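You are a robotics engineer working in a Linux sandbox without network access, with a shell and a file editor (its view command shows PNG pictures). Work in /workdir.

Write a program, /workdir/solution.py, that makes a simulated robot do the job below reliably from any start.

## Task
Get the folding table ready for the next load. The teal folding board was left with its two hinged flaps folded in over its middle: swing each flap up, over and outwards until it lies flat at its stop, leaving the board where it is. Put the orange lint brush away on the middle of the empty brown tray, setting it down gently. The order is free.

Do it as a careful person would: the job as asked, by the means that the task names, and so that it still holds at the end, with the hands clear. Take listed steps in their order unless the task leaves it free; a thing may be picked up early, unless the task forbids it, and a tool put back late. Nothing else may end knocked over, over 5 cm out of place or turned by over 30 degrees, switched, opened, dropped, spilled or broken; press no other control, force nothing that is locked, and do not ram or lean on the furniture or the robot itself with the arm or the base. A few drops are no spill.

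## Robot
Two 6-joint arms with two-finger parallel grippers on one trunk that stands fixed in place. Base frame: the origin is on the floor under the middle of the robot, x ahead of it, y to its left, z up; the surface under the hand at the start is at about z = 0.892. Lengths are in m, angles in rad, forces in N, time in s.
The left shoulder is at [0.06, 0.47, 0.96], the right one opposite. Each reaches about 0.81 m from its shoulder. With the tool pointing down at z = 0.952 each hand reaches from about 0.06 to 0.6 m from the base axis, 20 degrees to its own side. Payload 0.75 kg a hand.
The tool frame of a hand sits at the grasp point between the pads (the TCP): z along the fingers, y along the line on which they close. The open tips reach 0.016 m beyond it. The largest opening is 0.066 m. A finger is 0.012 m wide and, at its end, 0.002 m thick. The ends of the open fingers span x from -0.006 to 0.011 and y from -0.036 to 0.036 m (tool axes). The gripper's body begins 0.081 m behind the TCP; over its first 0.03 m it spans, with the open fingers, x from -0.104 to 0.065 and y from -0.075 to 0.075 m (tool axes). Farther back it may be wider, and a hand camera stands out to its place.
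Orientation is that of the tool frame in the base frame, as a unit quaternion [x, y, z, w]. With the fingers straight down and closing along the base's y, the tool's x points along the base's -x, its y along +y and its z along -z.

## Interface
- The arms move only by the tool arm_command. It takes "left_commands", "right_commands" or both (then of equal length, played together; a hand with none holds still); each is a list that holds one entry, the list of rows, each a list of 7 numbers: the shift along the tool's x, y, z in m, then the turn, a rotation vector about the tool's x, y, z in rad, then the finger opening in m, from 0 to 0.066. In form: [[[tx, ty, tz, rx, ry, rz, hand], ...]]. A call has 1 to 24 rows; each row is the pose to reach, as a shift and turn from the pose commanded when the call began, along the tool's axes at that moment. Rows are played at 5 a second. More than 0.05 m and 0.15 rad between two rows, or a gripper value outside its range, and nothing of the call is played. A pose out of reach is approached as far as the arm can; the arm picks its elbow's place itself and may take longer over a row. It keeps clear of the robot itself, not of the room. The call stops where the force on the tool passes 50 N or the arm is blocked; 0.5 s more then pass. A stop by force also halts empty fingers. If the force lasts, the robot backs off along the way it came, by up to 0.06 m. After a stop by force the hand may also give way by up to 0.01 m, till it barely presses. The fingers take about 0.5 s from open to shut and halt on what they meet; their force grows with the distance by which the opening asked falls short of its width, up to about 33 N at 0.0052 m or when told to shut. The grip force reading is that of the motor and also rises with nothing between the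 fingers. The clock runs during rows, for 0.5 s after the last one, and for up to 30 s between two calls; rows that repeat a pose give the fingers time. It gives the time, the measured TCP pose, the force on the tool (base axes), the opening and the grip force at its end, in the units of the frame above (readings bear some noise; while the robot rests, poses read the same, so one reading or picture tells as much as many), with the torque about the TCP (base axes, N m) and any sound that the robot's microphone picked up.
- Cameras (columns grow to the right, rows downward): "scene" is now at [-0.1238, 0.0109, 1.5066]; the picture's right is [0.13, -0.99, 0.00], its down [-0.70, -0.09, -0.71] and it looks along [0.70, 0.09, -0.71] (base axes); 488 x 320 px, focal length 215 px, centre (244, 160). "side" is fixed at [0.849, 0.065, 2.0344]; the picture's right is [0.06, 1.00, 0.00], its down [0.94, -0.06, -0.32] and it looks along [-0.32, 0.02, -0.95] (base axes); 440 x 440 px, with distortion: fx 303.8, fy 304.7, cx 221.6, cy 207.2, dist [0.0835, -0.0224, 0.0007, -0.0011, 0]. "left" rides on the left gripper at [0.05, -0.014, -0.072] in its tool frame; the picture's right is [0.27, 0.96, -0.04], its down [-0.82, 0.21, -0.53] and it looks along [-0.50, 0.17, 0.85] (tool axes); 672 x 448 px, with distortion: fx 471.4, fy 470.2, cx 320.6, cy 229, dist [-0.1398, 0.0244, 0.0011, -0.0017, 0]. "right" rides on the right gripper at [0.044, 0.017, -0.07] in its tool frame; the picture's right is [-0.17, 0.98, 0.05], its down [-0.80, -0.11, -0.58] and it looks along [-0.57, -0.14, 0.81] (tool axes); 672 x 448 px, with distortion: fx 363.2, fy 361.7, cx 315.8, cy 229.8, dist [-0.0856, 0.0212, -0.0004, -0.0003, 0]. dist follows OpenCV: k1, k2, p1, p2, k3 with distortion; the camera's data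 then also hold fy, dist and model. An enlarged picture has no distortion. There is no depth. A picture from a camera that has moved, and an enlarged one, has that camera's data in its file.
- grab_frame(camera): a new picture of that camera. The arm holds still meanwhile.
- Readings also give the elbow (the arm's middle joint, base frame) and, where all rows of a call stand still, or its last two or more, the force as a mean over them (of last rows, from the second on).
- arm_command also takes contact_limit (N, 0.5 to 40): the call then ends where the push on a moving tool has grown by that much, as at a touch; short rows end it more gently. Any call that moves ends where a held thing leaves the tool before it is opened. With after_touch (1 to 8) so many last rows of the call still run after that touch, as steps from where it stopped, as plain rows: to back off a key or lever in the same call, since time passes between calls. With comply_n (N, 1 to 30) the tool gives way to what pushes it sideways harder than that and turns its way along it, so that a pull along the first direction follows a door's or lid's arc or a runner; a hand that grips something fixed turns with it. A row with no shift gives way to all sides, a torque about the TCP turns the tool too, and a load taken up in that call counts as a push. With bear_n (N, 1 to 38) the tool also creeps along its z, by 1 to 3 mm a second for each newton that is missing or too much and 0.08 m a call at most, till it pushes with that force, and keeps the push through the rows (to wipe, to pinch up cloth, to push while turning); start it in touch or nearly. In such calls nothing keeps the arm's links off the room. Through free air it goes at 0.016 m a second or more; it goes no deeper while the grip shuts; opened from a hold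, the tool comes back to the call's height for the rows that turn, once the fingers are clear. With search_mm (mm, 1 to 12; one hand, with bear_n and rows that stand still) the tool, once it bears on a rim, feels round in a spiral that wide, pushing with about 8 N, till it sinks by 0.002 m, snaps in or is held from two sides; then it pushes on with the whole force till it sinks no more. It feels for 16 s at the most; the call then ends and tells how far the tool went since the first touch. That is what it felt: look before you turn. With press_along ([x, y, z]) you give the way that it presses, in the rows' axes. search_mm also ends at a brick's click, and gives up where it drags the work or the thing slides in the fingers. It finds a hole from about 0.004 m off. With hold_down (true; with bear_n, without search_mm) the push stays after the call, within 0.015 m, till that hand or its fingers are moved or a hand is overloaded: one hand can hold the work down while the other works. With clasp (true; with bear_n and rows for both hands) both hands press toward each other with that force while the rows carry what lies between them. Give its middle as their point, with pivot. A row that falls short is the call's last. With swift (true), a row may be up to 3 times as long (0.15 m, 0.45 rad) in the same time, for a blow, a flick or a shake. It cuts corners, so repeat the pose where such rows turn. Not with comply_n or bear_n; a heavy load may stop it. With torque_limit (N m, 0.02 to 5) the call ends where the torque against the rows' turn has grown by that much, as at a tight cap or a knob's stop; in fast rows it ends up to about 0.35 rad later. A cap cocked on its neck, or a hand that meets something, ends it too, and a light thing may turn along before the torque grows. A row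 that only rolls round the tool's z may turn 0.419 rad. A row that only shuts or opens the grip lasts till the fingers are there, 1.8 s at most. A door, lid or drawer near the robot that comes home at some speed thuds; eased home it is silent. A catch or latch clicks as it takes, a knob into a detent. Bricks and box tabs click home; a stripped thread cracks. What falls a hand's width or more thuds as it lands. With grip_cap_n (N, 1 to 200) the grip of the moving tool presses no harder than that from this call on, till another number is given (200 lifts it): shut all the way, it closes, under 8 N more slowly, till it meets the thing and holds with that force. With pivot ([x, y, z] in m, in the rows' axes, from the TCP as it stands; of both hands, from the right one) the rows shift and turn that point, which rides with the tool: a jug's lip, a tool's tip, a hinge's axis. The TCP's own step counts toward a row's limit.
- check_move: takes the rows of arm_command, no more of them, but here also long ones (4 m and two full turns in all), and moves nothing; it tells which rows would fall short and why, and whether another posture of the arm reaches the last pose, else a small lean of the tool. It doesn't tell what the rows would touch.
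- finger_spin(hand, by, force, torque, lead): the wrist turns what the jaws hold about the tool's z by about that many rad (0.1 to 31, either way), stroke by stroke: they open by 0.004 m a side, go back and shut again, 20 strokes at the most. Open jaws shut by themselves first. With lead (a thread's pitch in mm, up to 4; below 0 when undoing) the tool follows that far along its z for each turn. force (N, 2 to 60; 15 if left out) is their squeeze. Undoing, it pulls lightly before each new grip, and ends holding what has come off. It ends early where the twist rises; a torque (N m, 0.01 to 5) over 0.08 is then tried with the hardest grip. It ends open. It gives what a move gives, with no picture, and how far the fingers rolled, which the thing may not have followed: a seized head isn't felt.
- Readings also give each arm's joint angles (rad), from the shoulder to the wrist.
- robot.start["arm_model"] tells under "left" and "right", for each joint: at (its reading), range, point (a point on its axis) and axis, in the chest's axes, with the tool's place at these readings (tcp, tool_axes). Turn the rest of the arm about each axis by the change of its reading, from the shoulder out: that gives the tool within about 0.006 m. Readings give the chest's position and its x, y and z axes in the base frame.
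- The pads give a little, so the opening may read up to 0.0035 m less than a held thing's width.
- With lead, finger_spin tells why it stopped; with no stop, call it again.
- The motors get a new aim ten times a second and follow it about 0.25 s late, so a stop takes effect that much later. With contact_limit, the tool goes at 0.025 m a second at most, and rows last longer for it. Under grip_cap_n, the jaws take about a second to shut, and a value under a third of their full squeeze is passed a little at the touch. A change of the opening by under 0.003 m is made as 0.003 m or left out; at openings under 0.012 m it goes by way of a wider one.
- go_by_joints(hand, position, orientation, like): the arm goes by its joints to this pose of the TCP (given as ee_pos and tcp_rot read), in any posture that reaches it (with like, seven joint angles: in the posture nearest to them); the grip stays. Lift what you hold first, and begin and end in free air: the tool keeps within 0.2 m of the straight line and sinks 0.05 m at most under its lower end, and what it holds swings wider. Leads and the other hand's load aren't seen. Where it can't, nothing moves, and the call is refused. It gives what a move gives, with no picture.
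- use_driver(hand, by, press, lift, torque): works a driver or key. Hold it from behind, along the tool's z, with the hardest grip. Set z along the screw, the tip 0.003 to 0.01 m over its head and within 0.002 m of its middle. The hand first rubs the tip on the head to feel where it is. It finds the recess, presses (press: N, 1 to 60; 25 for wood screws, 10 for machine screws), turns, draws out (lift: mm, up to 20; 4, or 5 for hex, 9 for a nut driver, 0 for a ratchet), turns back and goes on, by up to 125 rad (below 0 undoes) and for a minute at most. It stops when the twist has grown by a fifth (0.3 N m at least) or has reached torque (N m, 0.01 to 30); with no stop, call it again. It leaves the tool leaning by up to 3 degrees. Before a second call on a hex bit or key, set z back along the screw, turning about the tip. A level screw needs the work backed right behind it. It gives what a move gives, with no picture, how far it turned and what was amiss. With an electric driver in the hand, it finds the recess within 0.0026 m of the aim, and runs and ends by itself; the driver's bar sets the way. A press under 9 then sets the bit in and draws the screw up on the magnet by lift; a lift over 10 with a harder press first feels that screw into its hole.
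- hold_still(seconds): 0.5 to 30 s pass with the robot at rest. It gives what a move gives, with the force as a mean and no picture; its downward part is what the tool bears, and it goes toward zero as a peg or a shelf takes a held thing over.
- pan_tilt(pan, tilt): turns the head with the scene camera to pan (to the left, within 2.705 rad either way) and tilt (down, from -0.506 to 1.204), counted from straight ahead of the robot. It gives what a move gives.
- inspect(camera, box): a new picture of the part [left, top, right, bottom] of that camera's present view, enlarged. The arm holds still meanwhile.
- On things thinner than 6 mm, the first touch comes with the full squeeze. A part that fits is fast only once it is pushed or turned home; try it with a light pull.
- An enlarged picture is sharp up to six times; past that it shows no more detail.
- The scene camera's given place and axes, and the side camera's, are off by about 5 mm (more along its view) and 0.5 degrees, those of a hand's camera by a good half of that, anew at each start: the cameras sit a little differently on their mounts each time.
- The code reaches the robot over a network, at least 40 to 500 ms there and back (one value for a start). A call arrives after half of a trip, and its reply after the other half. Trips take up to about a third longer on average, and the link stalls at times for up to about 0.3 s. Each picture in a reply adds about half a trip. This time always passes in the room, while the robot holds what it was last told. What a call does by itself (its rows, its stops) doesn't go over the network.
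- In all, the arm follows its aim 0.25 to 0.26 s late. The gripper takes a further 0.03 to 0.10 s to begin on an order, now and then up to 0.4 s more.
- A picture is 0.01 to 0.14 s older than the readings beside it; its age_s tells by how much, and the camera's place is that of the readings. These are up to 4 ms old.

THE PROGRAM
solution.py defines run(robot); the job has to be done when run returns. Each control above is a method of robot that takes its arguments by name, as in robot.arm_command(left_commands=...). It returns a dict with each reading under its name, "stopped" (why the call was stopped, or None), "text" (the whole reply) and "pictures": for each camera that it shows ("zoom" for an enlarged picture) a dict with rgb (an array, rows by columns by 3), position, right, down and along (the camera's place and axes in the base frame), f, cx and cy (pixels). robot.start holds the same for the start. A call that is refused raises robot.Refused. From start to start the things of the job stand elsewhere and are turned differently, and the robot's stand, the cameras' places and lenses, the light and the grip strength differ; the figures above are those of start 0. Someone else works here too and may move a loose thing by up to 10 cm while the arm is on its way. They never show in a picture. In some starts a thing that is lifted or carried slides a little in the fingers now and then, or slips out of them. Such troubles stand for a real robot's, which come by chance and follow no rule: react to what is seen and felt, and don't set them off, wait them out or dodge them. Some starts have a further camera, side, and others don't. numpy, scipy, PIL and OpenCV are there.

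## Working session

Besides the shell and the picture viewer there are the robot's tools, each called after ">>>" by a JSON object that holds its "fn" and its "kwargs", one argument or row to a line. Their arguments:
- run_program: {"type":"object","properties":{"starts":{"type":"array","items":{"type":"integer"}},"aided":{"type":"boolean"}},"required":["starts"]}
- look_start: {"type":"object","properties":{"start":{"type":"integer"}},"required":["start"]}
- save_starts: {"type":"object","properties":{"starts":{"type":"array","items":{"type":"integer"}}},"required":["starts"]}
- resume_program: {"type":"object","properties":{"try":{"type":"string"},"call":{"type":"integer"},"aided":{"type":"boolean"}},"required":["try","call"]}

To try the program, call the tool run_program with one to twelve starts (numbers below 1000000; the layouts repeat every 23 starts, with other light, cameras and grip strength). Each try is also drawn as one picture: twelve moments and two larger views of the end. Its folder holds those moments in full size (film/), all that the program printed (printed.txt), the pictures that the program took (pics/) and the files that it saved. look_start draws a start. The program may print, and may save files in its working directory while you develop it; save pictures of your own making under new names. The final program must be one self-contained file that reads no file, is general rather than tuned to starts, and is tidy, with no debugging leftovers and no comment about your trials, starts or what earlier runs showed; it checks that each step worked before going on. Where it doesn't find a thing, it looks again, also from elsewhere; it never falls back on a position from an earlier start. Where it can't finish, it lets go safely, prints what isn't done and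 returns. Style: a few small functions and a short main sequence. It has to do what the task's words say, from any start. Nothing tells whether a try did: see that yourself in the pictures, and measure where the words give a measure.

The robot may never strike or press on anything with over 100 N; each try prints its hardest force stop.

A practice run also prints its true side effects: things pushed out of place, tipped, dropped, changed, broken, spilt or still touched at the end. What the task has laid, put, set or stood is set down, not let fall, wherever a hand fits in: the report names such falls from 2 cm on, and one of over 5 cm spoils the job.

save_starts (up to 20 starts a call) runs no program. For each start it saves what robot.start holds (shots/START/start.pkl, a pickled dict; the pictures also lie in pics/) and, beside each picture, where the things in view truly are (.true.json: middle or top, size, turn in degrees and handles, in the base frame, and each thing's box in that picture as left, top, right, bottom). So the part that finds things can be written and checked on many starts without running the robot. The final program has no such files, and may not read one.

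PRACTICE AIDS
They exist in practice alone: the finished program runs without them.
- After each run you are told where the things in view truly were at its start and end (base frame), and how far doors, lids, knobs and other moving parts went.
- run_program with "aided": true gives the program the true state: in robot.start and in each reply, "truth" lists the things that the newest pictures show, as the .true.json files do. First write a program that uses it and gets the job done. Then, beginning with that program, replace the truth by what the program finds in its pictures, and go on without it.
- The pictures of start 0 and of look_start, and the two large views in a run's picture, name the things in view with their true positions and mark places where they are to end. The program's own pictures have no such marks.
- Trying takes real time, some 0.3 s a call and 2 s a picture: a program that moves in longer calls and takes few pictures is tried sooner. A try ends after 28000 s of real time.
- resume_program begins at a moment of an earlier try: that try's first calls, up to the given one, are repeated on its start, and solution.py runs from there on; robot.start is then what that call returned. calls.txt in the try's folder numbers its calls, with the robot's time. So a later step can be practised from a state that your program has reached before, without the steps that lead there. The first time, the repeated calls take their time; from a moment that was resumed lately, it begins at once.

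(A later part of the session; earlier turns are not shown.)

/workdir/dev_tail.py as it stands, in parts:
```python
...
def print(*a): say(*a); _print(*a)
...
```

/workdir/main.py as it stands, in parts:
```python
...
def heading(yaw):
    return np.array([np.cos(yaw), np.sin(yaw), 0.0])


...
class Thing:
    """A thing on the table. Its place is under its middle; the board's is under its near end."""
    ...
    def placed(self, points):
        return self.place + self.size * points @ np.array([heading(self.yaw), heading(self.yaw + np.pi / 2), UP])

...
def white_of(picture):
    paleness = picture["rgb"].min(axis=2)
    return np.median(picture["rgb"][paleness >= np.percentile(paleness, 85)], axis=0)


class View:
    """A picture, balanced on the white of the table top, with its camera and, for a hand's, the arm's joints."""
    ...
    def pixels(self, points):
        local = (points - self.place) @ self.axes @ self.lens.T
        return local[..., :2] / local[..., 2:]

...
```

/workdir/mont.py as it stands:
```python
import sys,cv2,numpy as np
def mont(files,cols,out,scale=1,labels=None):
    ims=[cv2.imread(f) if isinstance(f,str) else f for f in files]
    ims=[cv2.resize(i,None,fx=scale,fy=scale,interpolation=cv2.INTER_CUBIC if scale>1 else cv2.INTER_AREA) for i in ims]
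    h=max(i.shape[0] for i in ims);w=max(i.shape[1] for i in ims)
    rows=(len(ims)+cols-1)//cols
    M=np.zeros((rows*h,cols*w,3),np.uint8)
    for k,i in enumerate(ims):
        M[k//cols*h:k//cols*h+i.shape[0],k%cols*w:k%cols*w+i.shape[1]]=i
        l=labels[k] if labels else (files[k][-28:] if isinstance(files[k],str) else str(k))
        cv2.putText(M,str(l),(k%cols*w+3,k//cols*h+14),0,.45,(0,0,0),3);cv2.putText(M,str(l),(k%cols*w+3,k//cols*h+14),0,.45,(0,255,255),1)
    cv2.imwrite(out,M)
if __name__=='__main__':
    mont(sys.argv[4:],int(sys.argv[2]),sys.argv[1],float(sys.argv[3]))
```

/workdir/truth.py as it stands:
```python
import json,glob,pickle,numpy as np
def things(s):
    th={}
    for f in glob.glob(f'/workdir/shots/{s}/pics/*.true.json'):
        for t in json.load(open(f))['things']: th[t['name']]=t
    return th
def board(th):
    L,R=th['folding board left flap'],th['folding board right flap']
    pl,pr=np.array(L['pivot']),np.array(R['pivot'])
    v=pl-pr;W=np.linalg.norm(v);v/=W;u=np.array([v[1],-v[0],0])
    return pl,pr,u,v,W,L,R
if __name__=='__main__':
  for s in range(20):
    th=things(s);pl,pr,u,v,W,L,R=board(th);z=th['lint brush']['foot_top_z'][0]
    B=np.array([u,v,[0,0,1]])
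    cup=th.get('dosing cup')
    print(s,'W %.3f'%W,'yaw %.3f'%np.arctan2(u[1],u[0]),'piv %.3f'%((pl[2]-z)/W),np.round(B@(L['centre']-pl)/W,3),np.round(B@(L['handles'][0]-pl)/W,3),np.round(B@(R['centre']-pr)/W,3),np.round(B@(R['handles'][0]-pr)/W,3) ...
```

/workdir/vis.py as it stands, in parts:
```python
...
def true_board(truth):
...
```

>>> {"fn": "run_program", "kwargs": {
  "starts": [0,1,3,17],
  "aided": true
}}

```text
start 0: the program ran to its end; ended at 381 s after 199 calls; force stops 0; side effects: none; picture: runs/008_start0/film.png
truly, at the start (base frame, m): folding board right flap middle [0.839, 0.339, 0.948], turned to 140.8 degrees (shut 0.0, open 160.0); folding board left flap middle [0.837, 0.404, 0.931], turned to 160.0 degrees (shut 0.0, open 160.0); lint brush middle [0.512, 0.216, 0.911], turned -95.0 degrees; amenity tray middle [0.409, -0.02, 0.899], turned 145.0 degrees; sock pair middle [0.435, 0.536, 0.901]; sock pair middle [0.436, 0.688, 0.901]; laundry token middle [0.64, -0.359, 0.897], turned 103.0 degrees
truly, at the end (base frame, m): folding board right flap middle [0.844, 0.232, 0.907], turned to 10.7 degrees (shut 0.0, open 160.0); folding board left flap middle [0.84, 0.404, 0.931], turned to 160.0 degrees (shut 0.0, open 160.0); lint brush middle [0.405, -0.022, 0.916], turned 146.0 degrees; amenity tray middle [0.41, -0.021, 0.899], turned 145.0 degrees; sock pair middle [0.435, 0.536, 0.901]; sock pair middle [0.436, 0.688, 0.901]
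truly, parts that move: folding board right flap turns from 0 (shut) to 160 (open) degrees: 140.8 at the start, 10.7 to 140.9 on the way, 10.7 at the end; folding board left flap turns from 0 (shut) to 160 (open) degrees: 160 at the start, 160 to 160 on the way, 160 at the end
Trouble: the brush is no longer where it was.
Trouble: the fingers did not get down beside the brush.
Trouble: the fingers did not get down beside the brush.
Trouble: the fingers did not get down beside the brush.
Trouble: the fingers did not get down beside the brush.
Trouble: the fingers did not get down beside the brush.
Trouble: the fingers did not get down beside the brush.
Trouble: the fingers did not get down beside the brush.
Trouble: no hand gets at the right flap.
Trouble: no hand gets at the right flap.
Trouble: no hand gets at the right flap.
Trouble: no hand gets at the right flap.
Trouble: no hand gets at the right flap.
Trouble: no hand gets at the right flap.
Trouble: no hand gets at the right flap.
Not done: the flaps of the folding board do not both lie flat.

start 1: the program ran to its end; ended at 243 s after 106 calls; force stops 0; side effects: none; picture: runs/008_start1/film.png
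truly, at the start (base frame, m): folding board right flap middle [0.815, 0.069, 0.852], turned to 140.8 degrees (shut 0.0, open 160.0); folding board left flap middle [0.813, 0.129, 0.837], turned to 160.0 degrees (shut 0.0, open 160.0); lint brush middle [0.442, -0.004, 0.819], turned 172.0 degrees; amenity tray middle [0.442, -0.182, 0.808], turned -172.0 degrees; sock pair middle [0.446, 0.243, 0.81]; sock pair middle [0.444, 0.381, 0.81]
truly, at the end (base frame, m): folding board right flap middle [0.823, -0.026, 0.804], turned to -0.0 degrees (shut 0.0, open 160.0); folding board left flap middle [0.815, 0.238, 0.804], turned to -0.0 degrees (shut 0.0, open 160.0); lint brush middle [0.443, -0.181, 0.823], turned -172.0 degrees; amenity tray middle [0.445, -0.18, 0.808], turned -172.0 degrees; sock pair middle [0.444, 0.381, 0.81]; face cloth middle [0.471, 0.62, 0.804], its own corners [[0.62, 0.513, 0.804], [0.582, 0.755, 0.804], [0.335, 0.721, 0.806], [0.374, 0.479, 0.804]], 100% lying open
truly, parts that move: folding board right flap turns from 0 (shut) to 160 (open) degrees: 140.8 at the start, -0 to 140.8 on the way, -0 at the end; folding board left flap turns from 0 (shut) to 160 (open) degrees: 160 at the start, -0 to 160 on the way, -0 at the end
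   [98] t=235.7 arm_command ['heard: thud']

start 3: the program ran to its end; ended at 801 s after 418 calls; force stops 0; side effects: none; picture: runs/008_start3/film.png
truly, at the start (base frame, m): folding board right flap middle [0.804, -0.463, 0.985], turned to 140.8 degrees (shut 0.0, open 160.0); folding board left flap middle [0.809, -0.391, 0.967], turned to 160.0 degrees (shut 0.0, open 160.0); lint brush middle [0.406, -0.514, 0.941], turned -128.0 degrees; amenity tray middle [0.416, -0.763, 0.93], turned -104.0 degrees; sock pair middle [0.411, -0.217, 0.933]; face cloth middle [0.49, 0.205, 0.926], its own corners [[0.643, 0.065, 0.926], [0.632, 0.342, 0.926], [0.35, 0.337, 0.929], [0.361, 0.06, 0.926]], 100% lying open; sock pair middle [0.428, -0.061, 0.933]
truly, at the end (base frame, m): folding board right flap middle [0.796, -0.577, 0.927], turned to -0.0 degrees (shut 0.0, open 160.0); folding board left flap middle [0.812, -0.389, 0.967], turned to 160.0 degrees (shut 0.0, open 160.0); lint brush middle [0.421, -0.776, 0.945], turned -104.0 degrees; amenity tray middle [0.416, -0.764, 0.93], turned -104.0 degrees; sock pair middle [0.411, -0.217, 0.933]; face cloth middle [0.49, 0.205, 0.926], its own corners [[0.643, 0.065, 0.926], [0.632, 0.342, 0.926], [0.35, 0.337, 0.929], [0.361, 0.06, 0.926]], 100% lying open; room key card middle [0.557, -0.685, 0.924], turned -100.0 degrees
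truly, parts that move: folding board right flap turns from 0 (shut) to 160 (open) degrees: 140.8 at the start, -0 to 140.8 on the way, -0 at the end; folding board left flap turns from 0 (shut) to 160 (open) degrees: 160 at the start, 160 to 160 on the way, 160 at the end
Trouble: the board is no longer where it was.
Trouble: the board is no longer where it was.
Trouble: the board is no longer where it was.
Trouble: the board is no longer where it was.
Trouble: the board is no longer where it was.
Trouble: the board is no longer where it was.
Trouble: the board is no longer where it was.
Not done: the flaps of the folding board do not both lie flat.
Not done: the lint brush is not on the middle of the tray.

start 17: the program ran to its end; ended at 472 s after 186 calls; force stops 0; side effects: none; picture: runs/008_start17/film.png
truly, at the start (base frame, m): folding board right flap middle [0.814, -0.004, 0.881], turned to 140.8 degrees (shut 0.0, open 160.0); folding board left flap middle [0.821, 0.056, 0.866], turned to 160.0 degrees (shut 0.0, open 160.0); lint brush middle [0.516, 0.093, 0.847], turned -3.0 degrees; amenity tray middle [0.386, -0.266, 0.836], turned 62.0 degrees; sock pair middle [0.468, 0.228, 0.838]; sock pair middle [0.488, 0.368, 0.838]; room key card middle [0.546, -0.235, 0.83], turned -105.0 degrees
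truly, at the end (base frame, m): folding board right flap middle [0.842, -0.112, 0.832], turned to -0.0 degrees (shut 0.0, open 160.0); folding board left flap middle [0.873, 0.154, 0.832], turned to -0.0 degrees (shut 0.0, open 160.0); lint brush middle [0.387, -0.265, 0.852], turned 63.0 degrees; amenity tray middle [0.386, -0.266, 0.836], turned 62.0 degrees; sock pair middle [0.488, 0.368, 0.838]; dollar coin middle [0.566, -0.537, 0.834], turned 115.0 degrees; laundry token middle [0.556, -0.573, 0.834], turned 100.0 degrees; laundry token middle [0.577, -0.506, 0.834], turned 172.0 degrees
truly, parts that move: folding board right flap turns from 0 (shut) to 160 (open) degrees: 140.8 at the start, -0 to 140.8 on the way, -0 at the end; folding board left flap turns from 0 (shut) to 160 (open) degrees: 160 at the start, -0 to 160 on the way, -0 at the end
Trouble: the board is no longer where it was.
Trouble: the board is no longer where it was.
Trouble: the board is no longer where it was.
Trouble: the board is no longer where it was.
   [180] t=466.7 arm_command ['heard: thud']
Not done: the flaps of the folding board do not both lie flat.
```

```bash
cd /workdir && cat > lg.sh <<'E'
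#!/bin/sh
sed -e 's/  */ /g' -e 's/\[ /[/g' -e 's/ \]/]/g' -e "s/[,']//g" -e 's/ F \[[^]]*\]//' -e 's/\([[ -]\)0\./\1./g' -e 's/ w .06[56][0-9]//' -e 's/ share 1.00//' /workdir/runs/$1/dev.txt | grep -v "\] grab_frame [a-z]*$\|\] inspect scene$" | cut -c1-260
E
./lg.sh 008_start0 | sed -n '/^CAL/,$p' | head -36; echo ...; ./lg.sh 008_start0 | sed -n '/^PLAN swing/,$p' | head -22; echo ...;  ./lg.sh 008_start0 | tail -32
```

```text
CAL board [.5924 .3729 .8898] yaw .8 size .1686 flaps 159.9 140.9 cost 28.0 share .99 {scene: array([3.2 -2.  4.4 5.9 7.9 -11.2]) left: array([-.2 .7 .  -7.2 -.1 3.1 23.5 -43.9 29.6]) right: array([2.3 -.7 -3.2 -13.5 -2.6 .9 19.1 -8.  -17.])}
 match tray [.4163 -.0223 .8898] yaw -35.0 size .2195 cost 2.4
 match tray [.4164 -.0225 .8898] yaw -34.9 size .2203 cost 4.8 share .99
 match brush [.5275 .2161 .8898] yaw 85.2 size .1238 cost 1.9
 match brush [.5205 .215 .8898] yaw 84.9 size .1308 cost 8.0 share .97
PLAN grasp tray [.4164 -.0225 .8898] .17 left [3.1416 . 2.8416]
 [31] t=62 l [.522 .233 1.054] err [-.4 .4 .2]
 [32] t=64 l [.522 .233 .974] err [.8 -.8 1.9] (lint ([.534 .27 .911] -95.0 0))
 [33] grab_frame left (lint ([.548 .303 .911] -95.0 0))
 match brush [.5052 .2651 .8898] yaw -5.9 size .1397 cost 128.8 share .74
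Trouble: the brush is no longer where it was.
 [34] t=67 l [.468 .269 1.123] err [1. 1.9 -1.3]
 match tray [.4165 -.0223 .8898] yaw -35.0 size .2211 cost .3
 match tray [.4164 -.0225 .8898] yaw -34.9 size .2203 cost 4.7 share .98
 match brush [.5309 .3041 .8898] yaw -42.1 size .1407 cost 14.5 share .67
 match brush [.5572 .3029 .8898] yaw -95.7 size .1307 cost 9.8 share .97
PLAN grasp tray [.4164 -.0225 .8898] .63 left [3.1416 -.075 2.8416]
 [41] t=81 l [.55 .286 1.053] err [-.2 -.8 .3]
 [42] t=83 l [.551 .286 .974] err [-.6 -1.8 -2.7]
 match brush [.5551 .3069 .8898] yaw -95.5 size .1299 cost 17.8 share .92
 [44] t=85 l [.551 .295 .955] err [.7 .6 -1.7]
 [45] t=86 l [.552 .298 .945] err [-.1 -.1 -1.5]
 [46] t=88 l [.553 .301 .935] err [.3 -.5 -.3]
 [47] t=89 l [.554 .304 .926] err [-.4 -3.1 6.3] (right (140.9 [.84 .295]))
 [48] t=91 l [.555 .307 .916] err [-.5 -6.2 15.2] w .0641
Trouble: the fingers did not get down beside the brush.
 [49] t=94 l [.502 .308 1.085] err [-.1 -1.8 -2.5] (right (140.8 [.841 .295])) (left (160.0 [.837 .46]))
 match tray [.4165 -.0223 .8898] yaw -35.0 size .2212 cost .3
 match tray [.4164 -.0225 .8898] yaw -34.9 size .2203 cost 4.8 share .98
 match brush [.564 .3039 .8898] yaw -94.3 size .1261 cost 1.5
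 match brush [.5572 .3031 .8898] yaw -95.6 size .1305 cost 7.3 share .96
PLAN grasp tray [.4164 -.0225 .8898] .63 left [3.1416 -.075 2.8416]
 [56] t=108 l [.55 .286 1.053] err [-.2 -1.1 -.3]
 [57] t=110 l [.551 .286 .974] err [-.2 -1.2 -2.9]
 match brush [.5549 .3072 .8898] yaw -95.5 size .1299 cost 17.2 share .92
 [59] t=112 l [.551 .296 .955] err [-.1 -.5 -2.5]
...
PLAN swing right l+1/0/se:2.8 l+1/0/ee:5.3 l+1/0/sE:4.2 l+1/0/eE:6.7 l+1/93/ss:0.1 -> left 16 yaw [-29. 23.] dip [52. 46.]
 [143] t=276 l [.572 .408 1.114] err [-.9 1.3 .7]
 [144] t=278 l [.572 .408 1.064] err [.2 -1.5 1.1]
 match board [.5944 .3733 .8898] yaw 1.0 size .1688 flaps 159.2 140.4 cost 2.3 share .99
 [146] t=282 l [.604 .39 .997] err [-.5 -.4 .5] w .0439
 [147] t=285 l [.626 .368 .979] err [-.5 -.1 1.2] w .0439
 [148] t=287 l [.624 .339 1.005] err [-.2 .6 -.9] w .0263 (right (123.7 [.843 .295]))
 [149] t=291 l [.602 .28 .997] err [-.5 -1.3 -.2] w .0202 (right (93.3 [.843 .295]))
 [150] t=294 l [.605 .235 .979] err [-.6 -.3 .3] w .0274 (right (56.0 [.843 .295]))
 [151] t=297 l [.61 .205 .941] err [-1.7 -.7 .4] w .0385 (right (25.1 [.843 .295]))
 [152] t=300 l [.62 .196 .921] err [-1.2 -3.2 1.8] w .0526 (right (10.7 [.843 .295]))
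 [153] t=303 l [.594 .185 .921] err [1.5 2.3 2.9] w .0522
 [154] t=306 l [.521 .205 1.068] err [-1. -.8 -1.4] w .0637
 match board [.6017 .371 .8898] yaw 1.6 size .1655 flaps 157.0 6.6 cost 5.2
 match board [.5957 .3711 .8898] yaw 1.3 size .1681 flaps 160.0 11.1 cost 21.4 share .90
Trouble: no hand gets at the right flap.
 match board [.5977 .3702 .8898] yaw 1.8 size .1667 flaps 160.5 10.0 cost 2.7
 match board [.5954 .3712 .8898] yaw 1.2 size .1681 flaps 160.0 11.2 cost 20.3 share .89
Trouble: no hand gets at the right flap.
 match board [.5978 .3703 .8898] yaw 1.8 size .1667 flaps 160.4 10.0 cost 2.6
 match board [.5955 .3711 .8898] yaw 1.2 size .1681 flaps 159.9 11.2 cost 21.9 share .89
Trouble: no hand gets at the right flap.
...
 match board [.598 .3703 .8898] yaw 1.8 size .1666 flaps 160.4 10.0 cost 2.8
 match board [.5954 .3711 .8898] yaw 1.2 size .1681 flaps 160.0 11.2 cost 21.2 share .89
Trouble: no hand gets at the right flap.
 match tray [.4166 -.0223 .8898] yaw -35.0 size .2212 cost .3
 match tray [.4164 -.0225 .8898] yaw -34.9 size .2203 cost 4.8 share .98
 match brush [.5634 .3044 .8898] yaw -94.3 size .1256 cost 1.8
 match brush [.5571 .3033 .8898] yaw -95.6 size .1302 cost 7.0 share .97
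PLAN grasp tray [.4164 -.0225 .8898] .36 left [3.1416 . 2.8416]
 [175] t=344 l [.542 .292 1.046] err [.2 . -.1] w .0637
 [176] t=346 l [.555 .286 .974] err [.6 -2.3 -3.1] w .0637
 match brush [.5546 .3077 .8898] yaw -95.6 size .1296 cost 8.8 share .99
 [178] t=348 l [.553 .296 .955] err [.5 -.2 -3.5] w .0637
 [179] t=349 l [.554 .299 .945] err [1.1 -.9 1.] w .0637
 [180] t=351 l [.554 .302 .935] err [1. -1. .1] w .0637
 [181] t=352 l [.554 .305 .926] err [.9 -. -.3] w .0637
 [182] t=353 l [.555 .308 .916] err [1.1 .8 .3] w .0637
 [184] t=357 l [.557 .309 .951] err [.5 1.3 -4.6] w .0472 (lint ([.549 .304 .942] -95.0 0))
 [185] t=360 l [.493 .307 .951] err [.3 -.2 -2.9] w .0472 (lint ([.485 .301 .944] -95.0 0))
 [187] t=367 l [.416 -.022 .951] err [-.4 .6 -2.] w .0472 (lint ([.441 .133 .943] -157.0 5)) (lint ([.404 -.019 .943] 145.0 1))
 [188] grab_frame scene (lint ([.404 -.02 .943] 145.0 1))
 match tray [.4157 -.0218 .8898] yaw -35.0 size .2192 cost 2.0 share .96
 match tray [.4165 -.0225 .8898] yaw -34.9 size .2205 cost 7.0 share .95
 [190] t=370 l [.416 -.022 .923] err [-.2 -1.9 -.6] w .0472 (lint ([.405 -.021 .916] 145.0 0)) (amenity ([.409 -.021 .899] 145.0 0))
 [191] t=372 l [.416 -.022 .919] err [-.1 -2.1 4.1] w .0472 (lint ([.405 -.021 .916] 146.0 0))
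 [192] t=373 l [.416 -.025 .923] err [.3 .2 -.2] w .0472 (lint ([.405 -.022 .916] 145.0 0))
 [194] t=377 l [.375 .027 1.088] err [-1.6 -.9 -.9] (lint ([.405 -.022 .916] 146.0 0)) (amenity ([.41 -.021 .899] 145.0 0))
 match tray [.4175 -.0238 .8898] yaw -34.8 size .2208 cost .3
 match tray [.4174 -.0238 .8898] yaw -34.8 size .2203 cost 4.7 share .98
 match failed: the brush is not where it was expected
 match brush [.4207 -.0254 .8898] yaw -35.1 size .1261 cost .4
 match brush [.4168 -.0247 .8898] yaw -35.1 size .1303 cost 3.5 share .98
Not done: the flaps of the folding board do not both lie flat.
```

View /workdir/runs/008_start0/film.png

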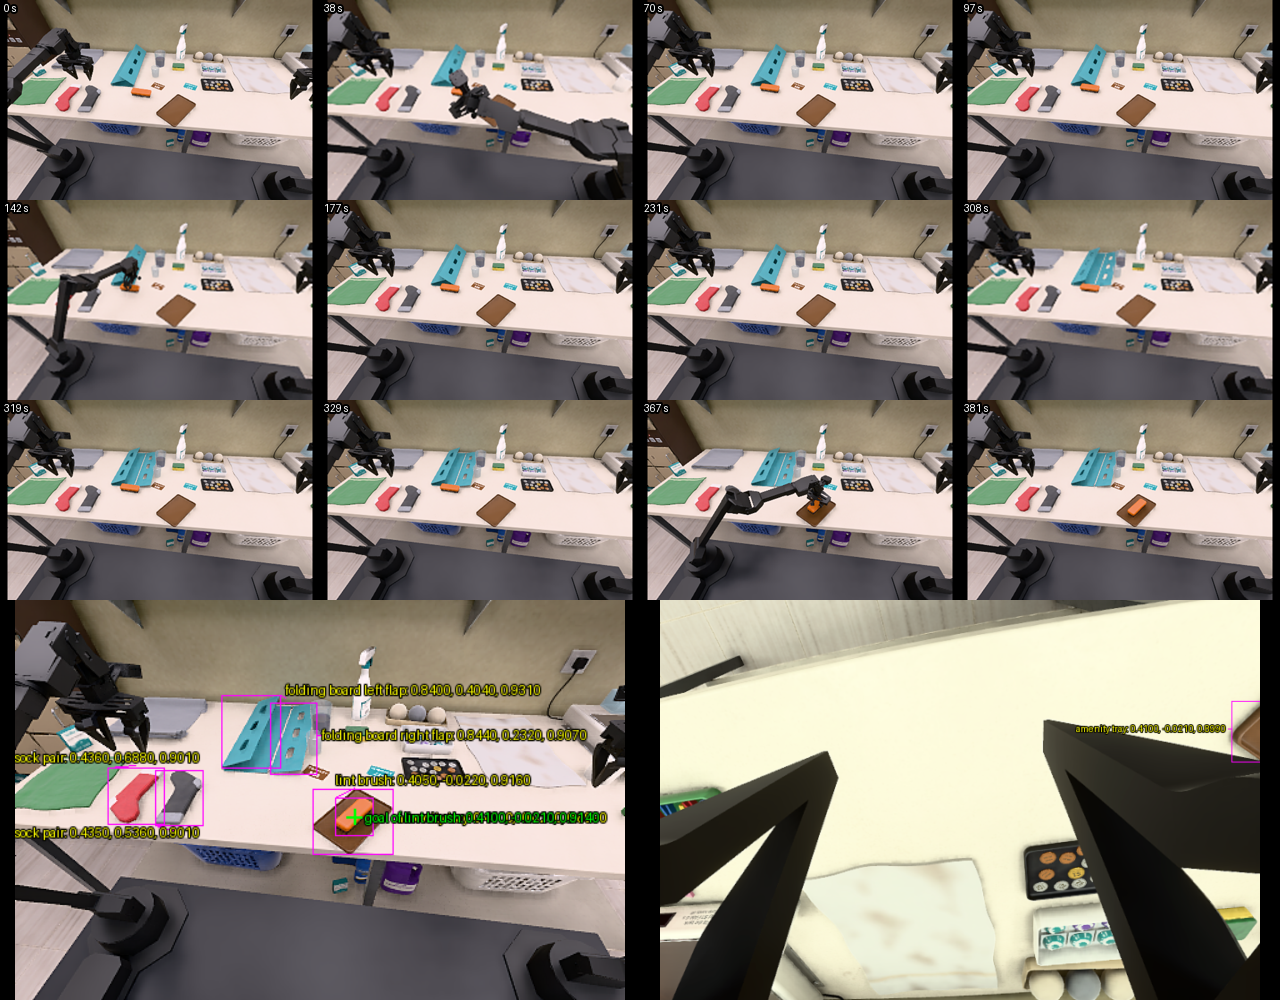

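```bash
cd /workdir && ls runs/008_start0/pics | grep png | tail -32 | tr '\n' ' '; cat > pic.py <<'E'
import pickle,sys,cv2,numpy as np
from mont import mont
# pic.py run scale cols n1 n2 ...
L=pickle.load(open('runs/%s/log.pkl'%sys.argv[1],'rb'));n=0;I={}
for k,kw,r in L:
    if k in('arm_command','grab_frame','inspect','go_by_joints','pan_tilt','hold_still'):
        n+=1
        if r.get('pictures'): I[n]=list(r['pictures'].values())[0]['rgb'][:,:,::-1]
N=[int(a) for a in sys.argv[4:]]
mont([I[n] for n in N],int(sys.argv[3]),'v/p.png',float(sys.argv[2]),N)
E
python3 pic.py 008_start0 1 2 157 145; python3 - <<'E'
import truth,numpy as np
for s in range(20):
    th=truth.things(s);pl,pr,u,v,W,L,R=truth.board(th)
    o=[]
    for n,t in th.items():
        if 'flap' in n: continue
        c=np.array(t['centre'])-pr; a=c@u+1.52*W; b=-c@v-0.729*W
        if -0.03<a<3.1*W and -0.12<b<0.09: o.append('%s a%.3f gap%.3f %s'%(n,a,b,t.get('size')))
    print(s,o)
E
```

```text
153_zoom.png 154_scene.png 155_zoom.png 160_left.png 168_scene.png 169_zoom.png 173_left.png 186_scene.png 187_zoom.png 188_scene.png 189_zoom.png 190_scene.png 191_zoom.png 192_scene.png 193_zoom.png 194_scene.png 195_zoom.png 196_scene.png 197_zoom.png 198_scene.png 199_zoom.png 200_scene.png 201_zoom.png 202_scene.png 203_zoom.png 207_left.png 219_scene.png 220_zoom.png 227_scene.png 228_zoom.png 229_scene.png 230_zoom.png 0 []
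1 []
2 ['dosing cup a0.125 gap0.051 [0.062, 0.06, 0.065]']
3 []
4 []
5 []
6 []
7 []
8 []
9 []
10 ['dosing cup a0.156 gap-0.004 [0.064, 0.062, 0.067]']
11 ['room key card a-0.007 gap0.088 [0.088, 0.055, 0.001]']
12 []
13 []
14 ['dosing cup a0.150 gap0.033 [0.056, 0.054, 0.064]']
15 ['dosing cup a0.110 gap0.073 [0.061, 0.06, 0.068]']
16 ['room key card a-0.024 gap0.081 [0.079, 0.05, 0.001]']
17 []
18 ['dosing cup a0.119 gap0.015 [0.061, 0.06, 0.061]']
19 []
```

View /workdir/v/p.png

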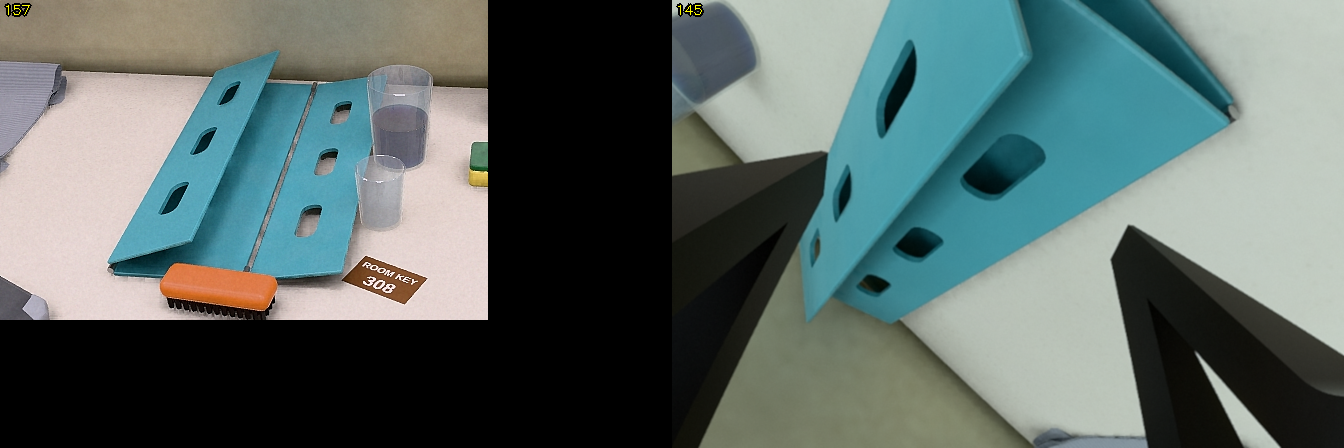

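```bash
cd /workdir && cat > cups.py <<'E'
import pickle,cv2,numpy as np,truth,vis,sys
from main import *
from mont import mont
ims=[]
for s in range(20):
    st=pickle.load(open(f'shots/{s}/start.pkl','rb'));th=truth.things(s);p,yaw,W=vis.true_board(th)
    b=Thing('board',p+0.015*W*heading(yaw),yaw,W,0,0)
    pic=st['pictures']['scene'];v=View('scene',pic,white_of(pic),None)
    c=v.pixels(b.placed(np.array([1.1,-0.5,0.1]))).astype(int);x0,y0=c[0]-58,c[1]-36;k=3
    im=cv2.resize(pic['rgb'][y0:y0+72,x0:x0+116,::-1],None,fx=k,fy=k,interpolation=cv2.INTER_CUBIC)
    q=(v.pixels(b.placed(np.array([[0,1.229,0],[0,-1.229,0],[3.04,-1.229,0],[3.04,1.229,0]])))-[x0,y0]+.5)*k
    cv2.polylines(im,[np.int32(q)],True,(0,0,255),1);ims.append(im)
    if 'dosing cup' in th: print(s,th['dosing cup'])
mont(ims,4,'v/p.png')
E
python3 cups.py
```

```text
2 {'name': 'dosing cup', 'centre': [0.713, -0.069, 0.843], 'size': [0.062, 0.06, 0.065], 'yaw': 73.0, 'tilt': 0, 'foot_top_z': [0.811, 0.875]}
10 {'name': 'dosing cup', 'centre': [0.729, -0.051, 0.842], 'size': [0.064, 0.062, 0.067], 'yaw': 145.0, 'tilt': 0, 'foot_top_z': [0.809, 0.876]}
14 {'name': 'dosing cup', 'centre': [0.704, -0.169, 0.838], 'size': [0.056, 0.054, 0.064], 'yaw': 39.0, 'tilt': 0, 'foot_top_z': [0.806, 0.87]}
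15 {'name': 'dosing cup', 'centre': [0.651, -0.149, 0.923], 'size': [0.061, 0.06, 0.068], 'yaw': 41.0, 'tilt': 0, 'foot_top_z': [0.889, 0.957]}
18 {'name': 'dosing cup', 'centre': [0.672, -0.095, 0.833], 'size': [0.061, 0.06, 0.061], 'yaw': 56.0, 'tilt': 0, 'foot_top_z': [0.802, 0.864]}
```

View /workdir/v/p.png

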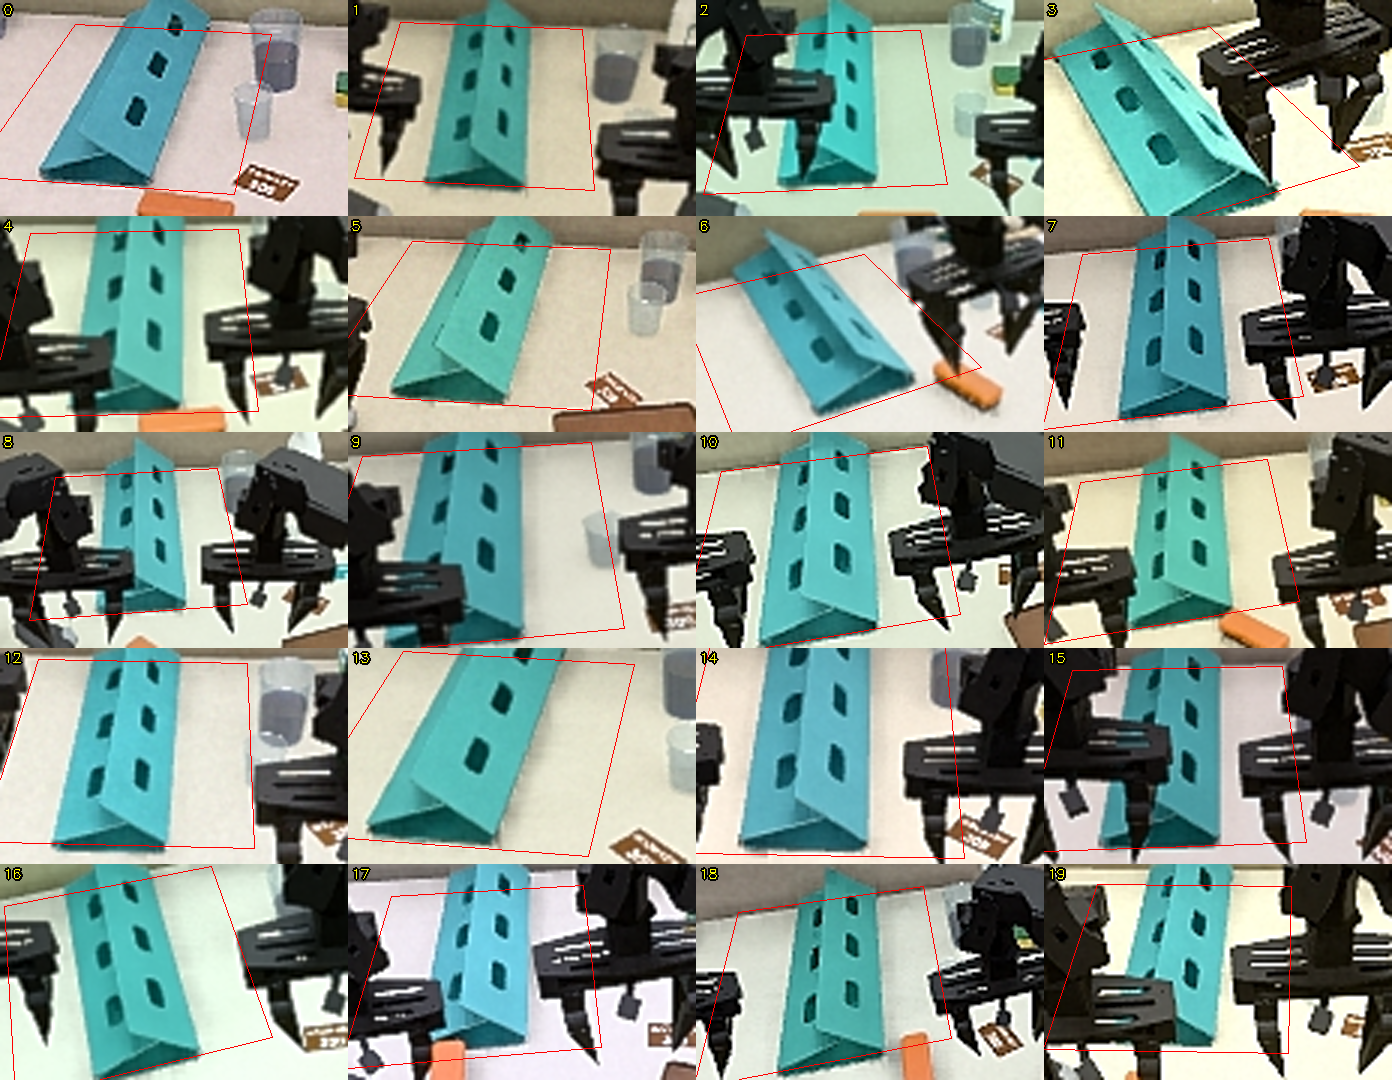

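```bash
cd /workdir && ./lg.sh 008_start3 | sed -n '/^CAL/,$p' | head -34; echo ...; ./lg.sh 008_start3 | sed -n '/^PLAN swing/,$p' | head -21; echo; echo 17;  ./lg.sh 008_start17 | grep CAL; ./lg.sh 008_start17 | sed -n '/^PLAN swing/,$p' | grep -v "match [tb]r" | awk 'NR<=42 || NR>=66'
```

```text
CAL board [.5261 -.4048 .9233] yaw -4.8 size .1822 flaps 159.3 141.1 cost 51.5 share .97 {scene: array([9.9 -8.5 -1.8 -6.1 -1.9 -7.4]) left: array([-2.9 -2.5 2.3 -11.  -3.2 -2.6 -3.8 -18.5 11.4]) right: array([-4.3 2.9 -.9 8.6 .  -1.  -54.1 21.6 -19.7])}
 match tray [.4123 -.7698 .9233] yaw 75.7 size .2011 cost .3
 match tray [.4127 -.7703 .9233] yaw 75.4 size .1985 cost 113.8 share .70
 match brush [.4076 -.5225 .9233] yaw 51.8 size .1160 cost 1.6
 match brush [.404 -.5191 .9233] yaw 51.8 size .1182 cost 4.8 share .97
PLAN grasp tray [.4127 -.7703 .9233] .00 right [-. . 3.1416]
 [29] t=57 r [.404 -.519 1.088] err [.4 .7 .1]
 [30] t=59 r [.404 -.519 1.008] err [.1 -.9 -.8]
 match brush [.4028 -.5181 .9233] yaw 51.7 size .1153 cost .9
 [32] t=61 r [.403 -.518 .987] err [-.6 -.2 -1.5]
 [33] t=62 r [.403 -.518 .977] err [-.1 . -.5]
 [34] t=64 r [.403 -.518 .967] err [.3 .3 .4]
 [35] t=65 r [.403 -.518 .957] err [-.6 .1 -.5]
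 [36] t=66 r [.403 -.518 .947] err [.1 . -.1]
 [38] t=69 r [.403 -.518 .982] err [-.9 -1. -2.8] w .0428 (lint ([.406 -.514 .975] -128.0 0))
 [39] t=75 r [.413 -.77 .982] err [-1.1 -.4 -2.6] w .0428 (lint ([.418 -.766 .976] -104.0 0))
 [40] grab_frame scene (lint ([.418 -.767 .976] -104.0 0))
 match tray [.4114 -.77 .9233] yaw 74.7 size .2000 cost 1.0 share .98
 match failed: nothing in view has the shape of the tray
 match tray [.4114 -.77 .9233] yaw 74.6 size .2002 cost 1.1 share .98
 match failed: nothing in view has the shape of the tray
 match failed: the tray is not where it was expected
 match tray [.4144 -.773 .9233] yaw 75.4 size .2007 cost 1.1 share .98
 match failed: nothing in view has the shape of the tray
 match tray [.4144 -.773 .9233] yaw 75.4 size .2010 cost 1.1 share .98
 match failed: nothing in view has the shape of the tray
 match tray [.412 -.7797 .9233] yaw 74.9 size .2002 cost .9 share .99
 match tray [.4129 -.7802 .9233] yaw 75.4 size .1989 cost 16.4 share .91
 [52] t=85 r [.412 -.771 .982] err [.8 -.7 -1.5] w .0428
 [53] t=86 r [.403 -.77 .982] err [.7 -.7 -4.4] w .0428 (lint ([.41 -.767 .974] -104.0 0))
 [54] t=87 r [.413 -.78 .982] err [-.5 -.5 -1.5] w .0428 (lint ([.418 -.776 .976] -105.0 0))
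 [55] t=90 r [.413 -.78 .952] err [-.1 -.8 -.3] w .0428 (lint ([.419 -.777 .948] -104.0 0))
 [56] t=91 r [.413 -.78 .948] err [-.1 -1.4 .1] w .0428 (lint ([.419 -.777 .945] -104.0 0))
 [57] t=93 r [.413 -.78 .944] err [1. -2. 5.] w .0428 (lint ([.42 -.778 .945] -104.0 1))
...
PLAN swing right r+1/0/se:3.0 r+1/0/ee:4.2 r+1/0/sE:3.5 r+1/0/eE:4.9 r-1/0/ee:5.7 -> right 16 yaw [-40. 17.] dip [52. 46.]
 [246] t=404 r [.508 -.369 1.155] err [-1.2 -.6 -1.8]
 [247] t=405 r [.508 -.369 1.105] err [-1. 2.4 -.7]
 match board [.5276 -.4053 .9233] yaw -4.8 size .1827 flaps 160.0 140.8 cost 1.9
 [249] t=409 r [.537 -.393 1.038] err [-1.2 .7 -.2] w .0431
 [250] t=412 r [.554 -.417 1.019] err [-1.3 -.7 -1.] w .0431
 [251] t=415 r [.55 -.449 1.048] err [-.6 .6 -1.4] w .0267 (right (121.8 [.8 -.511]))
 [252] t=418 r [.521 -.511 1.042] err [1.1 .2 1.1] w .0208 (right (91.6 [.8 -.511]))
 [253] t=422 r [.519 -.563 1.023] err [-.6 -.6 .6] w .0270 (right (53.9 [.8 -.511]))
 [254] t=426 r [.522 -.596 .981] err [-1.6 -1.4 -1.3] w .0394 (right (23.9 [.8 -.511]))
 [255] t=428 r [.53 -.608 .955] err [-1.2 -1.7 -.3] w .0533 (right (6.7 [.802 -.509])) (left (160.0 [.816 -.328]))
 [256] t=432 r [.503 -.616 .955] err [-1.2 .6 .] w .0527 (right (-.0 [.802 -.509])) (left (160.0 [.817 -.328]))
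 [257] t=434 r [.414 -.592 1.05] err [-.3 -2.3 -.8]
 match board [.5274 -.4061 .9233] yaw -5.0 size .1807 flaps 156.1 1.6 cost 2.5
 match board [.527 -.4095 .9233] yaw -4.8 size .1825 flaps 160.0 -.2 cost 3.3 share .99
PLAN swing left r-1/0/ss:5.9 r-1/0/sE:6.2 r-1/0/eE:7.0 r-1/0/se:7.7 r-1/93/ss:0.3 -> right 18 yaw [86. -46.] dip [40. 46.]
 [262] t=457 r [.542 -.505 1.105] err [.2 -2.2 -.9]
 [263] t=459 r [.542 -.505 1.055] err [.5 -1.9 -3.4]
 match board [.5293 -.3998 .9233] yaw -4.9 size .1845 flaps 110.8 -6.1 cost 64.3 share .85
Trouble: the board is no longer where it was.
 [265] t=464 r [.483 -.524 1.181] err [-.1 -3. -3.5]

17
CAL board [.5839 .0594 .8274] yaw -6.7 size .1546 flaps 159.7 140.7 cost 59.2 share .99 {scene: array([-3.4 1.2 .3 4.9 12.3 .5]) left: array([-1.  .3 1.1 -17.6 3.1 -.4 50.5 5.8 -63.6]) right: array([-1.3 1.6 -1.  -10.4 5.8 -8.7 21.7 21.4 -9.7])}
PLAN swing right r+1/0/ee:7.1 r+1/0/eE:7.8 l+1/93/ss:0.9 l-1/93/ss:0.9 l+1/93/ee:2.9 -> right 16 yaw [23. 6.] dip [23. 52.]
 [84] t=156 r [.523 .025 .995] err [-.5 -1. .5]
 [85] t=158 r [.523 .025 .945] err [.3 -.6 -.1]
 match board [.5867 .061 .8274] yaw -6.7 size .1537 flaps 161.9 140.5 cost 1.8
 [87] t=163 r [.574 .047 .902] err [-.6 .2 .6] w .0519
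 [88] t=165 r [.603 .046 .904] err [-1.5 .7 -.] w .0519 (right (140.8 [.826 -.046])) (left (160.0 [.843 .106]))
 [89] t=168 r [.591 .018 .918] err [-1.5 .5 -5.9] w .0323 (right (138.5 [.826 -.05])) (left (160.0 [.842 .102]))
 [90] t=171 r [.581 -.025 .924] err [-.5 .3 -2.9] w .0238 (right (140.8 [.827 -.05]))
 [91] t=173 r [.576 -.065 .908] err [-.4 -.3 -2.3] w .0238
 [92] t=176 r [.579 -.092 .874] err [.4 .2 1.4] w .0393
 [93] t=178 r [.591 -.105 .859] err [-.4 .4 .4] w .0587
 [94] t=182 r [.566 -.107 .859] err [1.4 -.6 .8] w .0585
 [95] t=184 r [.5 -.141 1.011] err [-.4 1.2 -.3] w .0648
 match board [.6016 .0496 .8274] yaw -5.8 size .1540 flaps 161.6 140.5 cost .3
 match board [.5997 .0498 .8274] yaw -5.8 size .1544 flaps 159.8 140.7 cost 1.3
PLAN swing right r+1/0/ee:7.4 r+1/0/eE:8.2 l+1/93/ss:2.3 l-1/93/ss:2.4 l+1/93/ee:3.1 -> right 16 yaw [23. 11.] dip [23. 46.]
 [101] t=211 r [.539 .015 .995] err [-.9 -1.2 -.5] w .0648
 [102] t=213 r [.539 .015 .945] err [-.3 .1 1.7] w .0648
 match board [.5836 .0365 .8274] yaw -4.9 size .1587 flaps 159.8 140.0 cost 1.0
Trouble: the board is no longer where it was.
 [104] t=217 r [.459 -.049 1.077] err [-.7 2.1 1.6] w .0648
 match board [.6016 .0494 .8274] yaw -5.8 size .1539 flaps 159.8 140.4 cost .5
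 match board [.5997 .0497 .8274] yaw -5.8 size .1543 flaps 159.4 140.6 cost 1.2
PLAN swing right r+1/0/ee:7.6 r+1/0/eE:8.3 l+1/93/ss:2.3 l-1/93/ss:2.4 l+1/93/ee:3.1 -> right 16 yaw [23. 11.] dip [23. 46.]
 [110] t=242 r [.539 .015 .995] err [-.3 -.8 -.2] w .0648
 [111] t=244 r [.539 .015 .945] err [-.4 .5 .1] w .0648
 match board [.5817 .035 .8274] yaw -4.8 size .1588 flaps 159.4 140.0 cost 1.3
Trouble: the board is no longer where it was.
 [113] t=248 r [.459 -.049 1.075] err [-.7 1.7 -.8] w .0648
 match board [.6014 .0494 .8274] yaw -5.8 size .1538 flaps 159.5 140.2 cost .5
 match board [.5996 .0497 .8274] yaw -5.8 size .1544 flaps 159.4 140.6 cost 1.3
PLAN swing right r+1/0/ee:7.6 r+1/0/eE:8.3 l+1/93/ss:2.3 l-1/93/ss:2.4 l+1/93/ee:3.1 -> right 16 yaw [23. 11.] dip [23. 46.]
 [119] t=272 r [.539 .015 .995] err [-.8 -.3 .6] w .0648
 [120] t=274 r [.539 .015 .945] err [1.3 -1.1 1.1] w .0648
 match board [.5818 .0346 .8274] yaw -4.6 size .1580 flaps 159.4 139.9 cost 1.4
Trouble: the board is no longer where it was.
 [122] t=279 r [.46 -.05 1.076] err [-1. 1.6 .1] w .0648
 match board [.6015 .0494 .8274] yaw -5.8 size .1537 flaps 159.4 140.2 cost .5
 match board [.5997 .0497 .8274] yaw -5.8 size .1543 flaps 159.3 140.6 cost 1.2
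PLAN swing right r+1/0/ee:7.6 r+1/0/eE:8.4 l+1/93/ss:2.3 l-1/93/ss:2.4 l+1/93/ee:3.1 -> right 16 yaw [23. 11.] dip [23. 46.]
 [128] t=303 r [.539 .015 .995] err [-.8 -.8 -.1] w .0648
 [129] t=305 r [.539 .015 .945] err [-.9 .4 1.4] w .0648
 match board [.6121 .0107 .8274] yaw -1.8 size .1574 flaps 159.4 141.9 cost 1.8
 [156] t=392 r [.598 .004 .903] err [-1.2 -.9 -1.] w .0475
 [157] t=394 r [.628 -.001 .9] err [-10.9 11.7 -1.3] w .0479 (right (140.8 [.85 -.064])) (left (160.0 [.86 .089]))
 [158] t=398 r [.622 -.026 .918] err [-4.4 5.5 -6.6] w .0287 (right (120.4 [.85 -.06])) (left (160.0 [.865 .092]))
 [159] t=402 r [.615 -.069 .925] err [-.4 .3 -2.5] w .0167 (right (86.7 [.849 -.066])) (left (160.0 [.86 .086]))
 [160] t=404 r [.616 -.111 .908] err [.2 .4 -2.7] w .0258 (right (50.1 [.847 -.066])) (left (160.0 [.859 .086]))
 [161] t=407 r [.623 -.137 .874] err [-1.6 .7 -2.] w .0412 (right (21.1 [.847 -.064])) (left (160.0 [.86 .088]))
 [162] t=410 r [.633 -.153 .859] err [-1.4 1.1 .8] w .0562 (right (10.3 [.848 -.062])) (left (160.0 [.862 .09]))
 [163] t=413 r [.609 -.153 .859] err [1.3 .4 1.3] w .0559 (right (-.0 [.848 -.062])) (left (160.0 [.862 .091]))
 [164] t=416 r [.541 -.179 1.014] err [-.8 -.2 -1.] w .0640
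 match board [.6212 .0372 .8274] yaw -5.7 size .1524 flaps 153.9 .1 cost 1.4
 match board [.6202 .0379 .8274] yaw -5.6 size .1538 flaps 159.0 -.1 cost 90.8 share .83
PLAN swing left l-1/0/ee:5.3 l-1/0/eE:5.9 l-1/0/es:8.2 l-1/93/ee:2.4 l+1/0/ee:13.1 -> left 18 yaw [-11. -6.] dip [34. 52.]
 [169] t=440 l [.561 .043 .983] err [-.8 .5 .4]
 [170] t=441 l [.561 .043 .933] err [-.4 -.5 .8]
 match board [.6218 .0392 .8274] yaw -5.9 size .1544 flaps 158.6 .4 cost 4.7
 [172] t=444 l [.609 .034 .879] err [-.8 .6 -1.1] w .0522
 [173] t=446 l [.639 .035 .878] err [.2 . -.3] w .0522
 [174] t=449 l [.634 .054 .9] err [-1.1 -1.6 -6.2] w .0336 (right (-.0 [.849 -.06])) (left (150.2 [.865 .092]))
 [175] t=452 l [.632 .093 .919] err [-3.4 -4.5 -5.9] w .0251 (right (-.0 [.85 -.057])) (left (125.2 [.868 .095]))
 [176] t=455 l [.635 .136 .92] err [.2 -.2 -2.1] w .0213 (right (-.0 [.849 -.054])) (left (96.0 [.868 .098]))
 [177] t=458 l [.644 .171 .896] err [-.3 -.6 -.9] w .0344 (left (49.9 [.868 .098]))
 [178] t=461 l [.655 .192 .862] err [-.4 .7 -2.1] w .0469 (right (-.0 [.849 -.055])) (left (11.8 [.868 .097]))
 [179] t=464 l [.662 .202 .858] err [-.3 .5 1.6] w .0560 (left (8.0 [.868 .096]))
 [180] t=466.7 arm_command [heard: thud]
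 [180] t=467 l [.638 .204 .858] err [2. -.4 1.8] w .0557 (left (-.0 [.867 .097]))
 [181] t=469 l [.566 .229 1.012] err [.3 .2 -.7]
Not done: the flaps of the folding board do not both lie flat.
```

```bash
cd /workdir && python3 pic.py 008_start17 0.66 3 86 103 155 166 171 186 && cp v/p.png v/p1.png && grep -n "inspect\|grab" runs/008_start3/dev.txt | head -14 | tr '\n' ' '; ./lg.sh 008_start17 | sed -n '/^PLAN swing/,$p' | grep -v "match [tb]r" | sed -n '43,66p' | grep "match\|PLAN" | tail -8
```

```text
3:   [5] grab_frame scene 5:   [6] inspect scene 7:   [7] inspect scene 9:   [10] grab_frame left 11:   [12] grab_frame left 13:   [14] grab_frame left 16:   [18] grab_frame right 18:   [20] grab_frame right 20:   [22] grab_frame right 23:   [25] grab_frame scene 25:   [26] inspect scene 27:   [27] grab_frame scene 29:   [28] inspect scene 34:   [31] grab_frame right  match board [.6015 .0494 .8274] yaw -5.8 size .1538 flaps 159.4 140.2 cost .4
 match board [.5996 .0497 .8274] yaw -5.8 size .1543 flaps 159.3 140.6 cost 1.3
PLAN swing right r+1/0/ee:7.6 r+1/0/eE:8.4 l+1/93/ss:2.3 l-1/93/ss:2.4 l+1/93/ee:3.1 -> right 16 yaw [23. 11.] dip [23. 46.]
 match board [.6032 .0511 .8274] yaw -4.8 size .1536 flaps 158.7 140.0 cost 4.0
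 match board [.6141 .0144 .8274] yaw -1.7 size .1533 flaps 158.4 140.3 cost .5
 match board [.6122 .0141 .8274] yaw -1.6 size .1543 flaps 158.9 140.8 cost 1.2
PLAN swing right r+1/0/ee:7.0 r+1/0/eE:7.8 r-1/0/ee:10.5 r-1/0/eE:11.4 r+1/0/es:11.5 -> right 16 yaw [11. .] dip [29. 52.]
 match board [.6121 .0107 .8274] yaw -1.8 size .1574 flaps 159.4 141.9 cost 1.8
```

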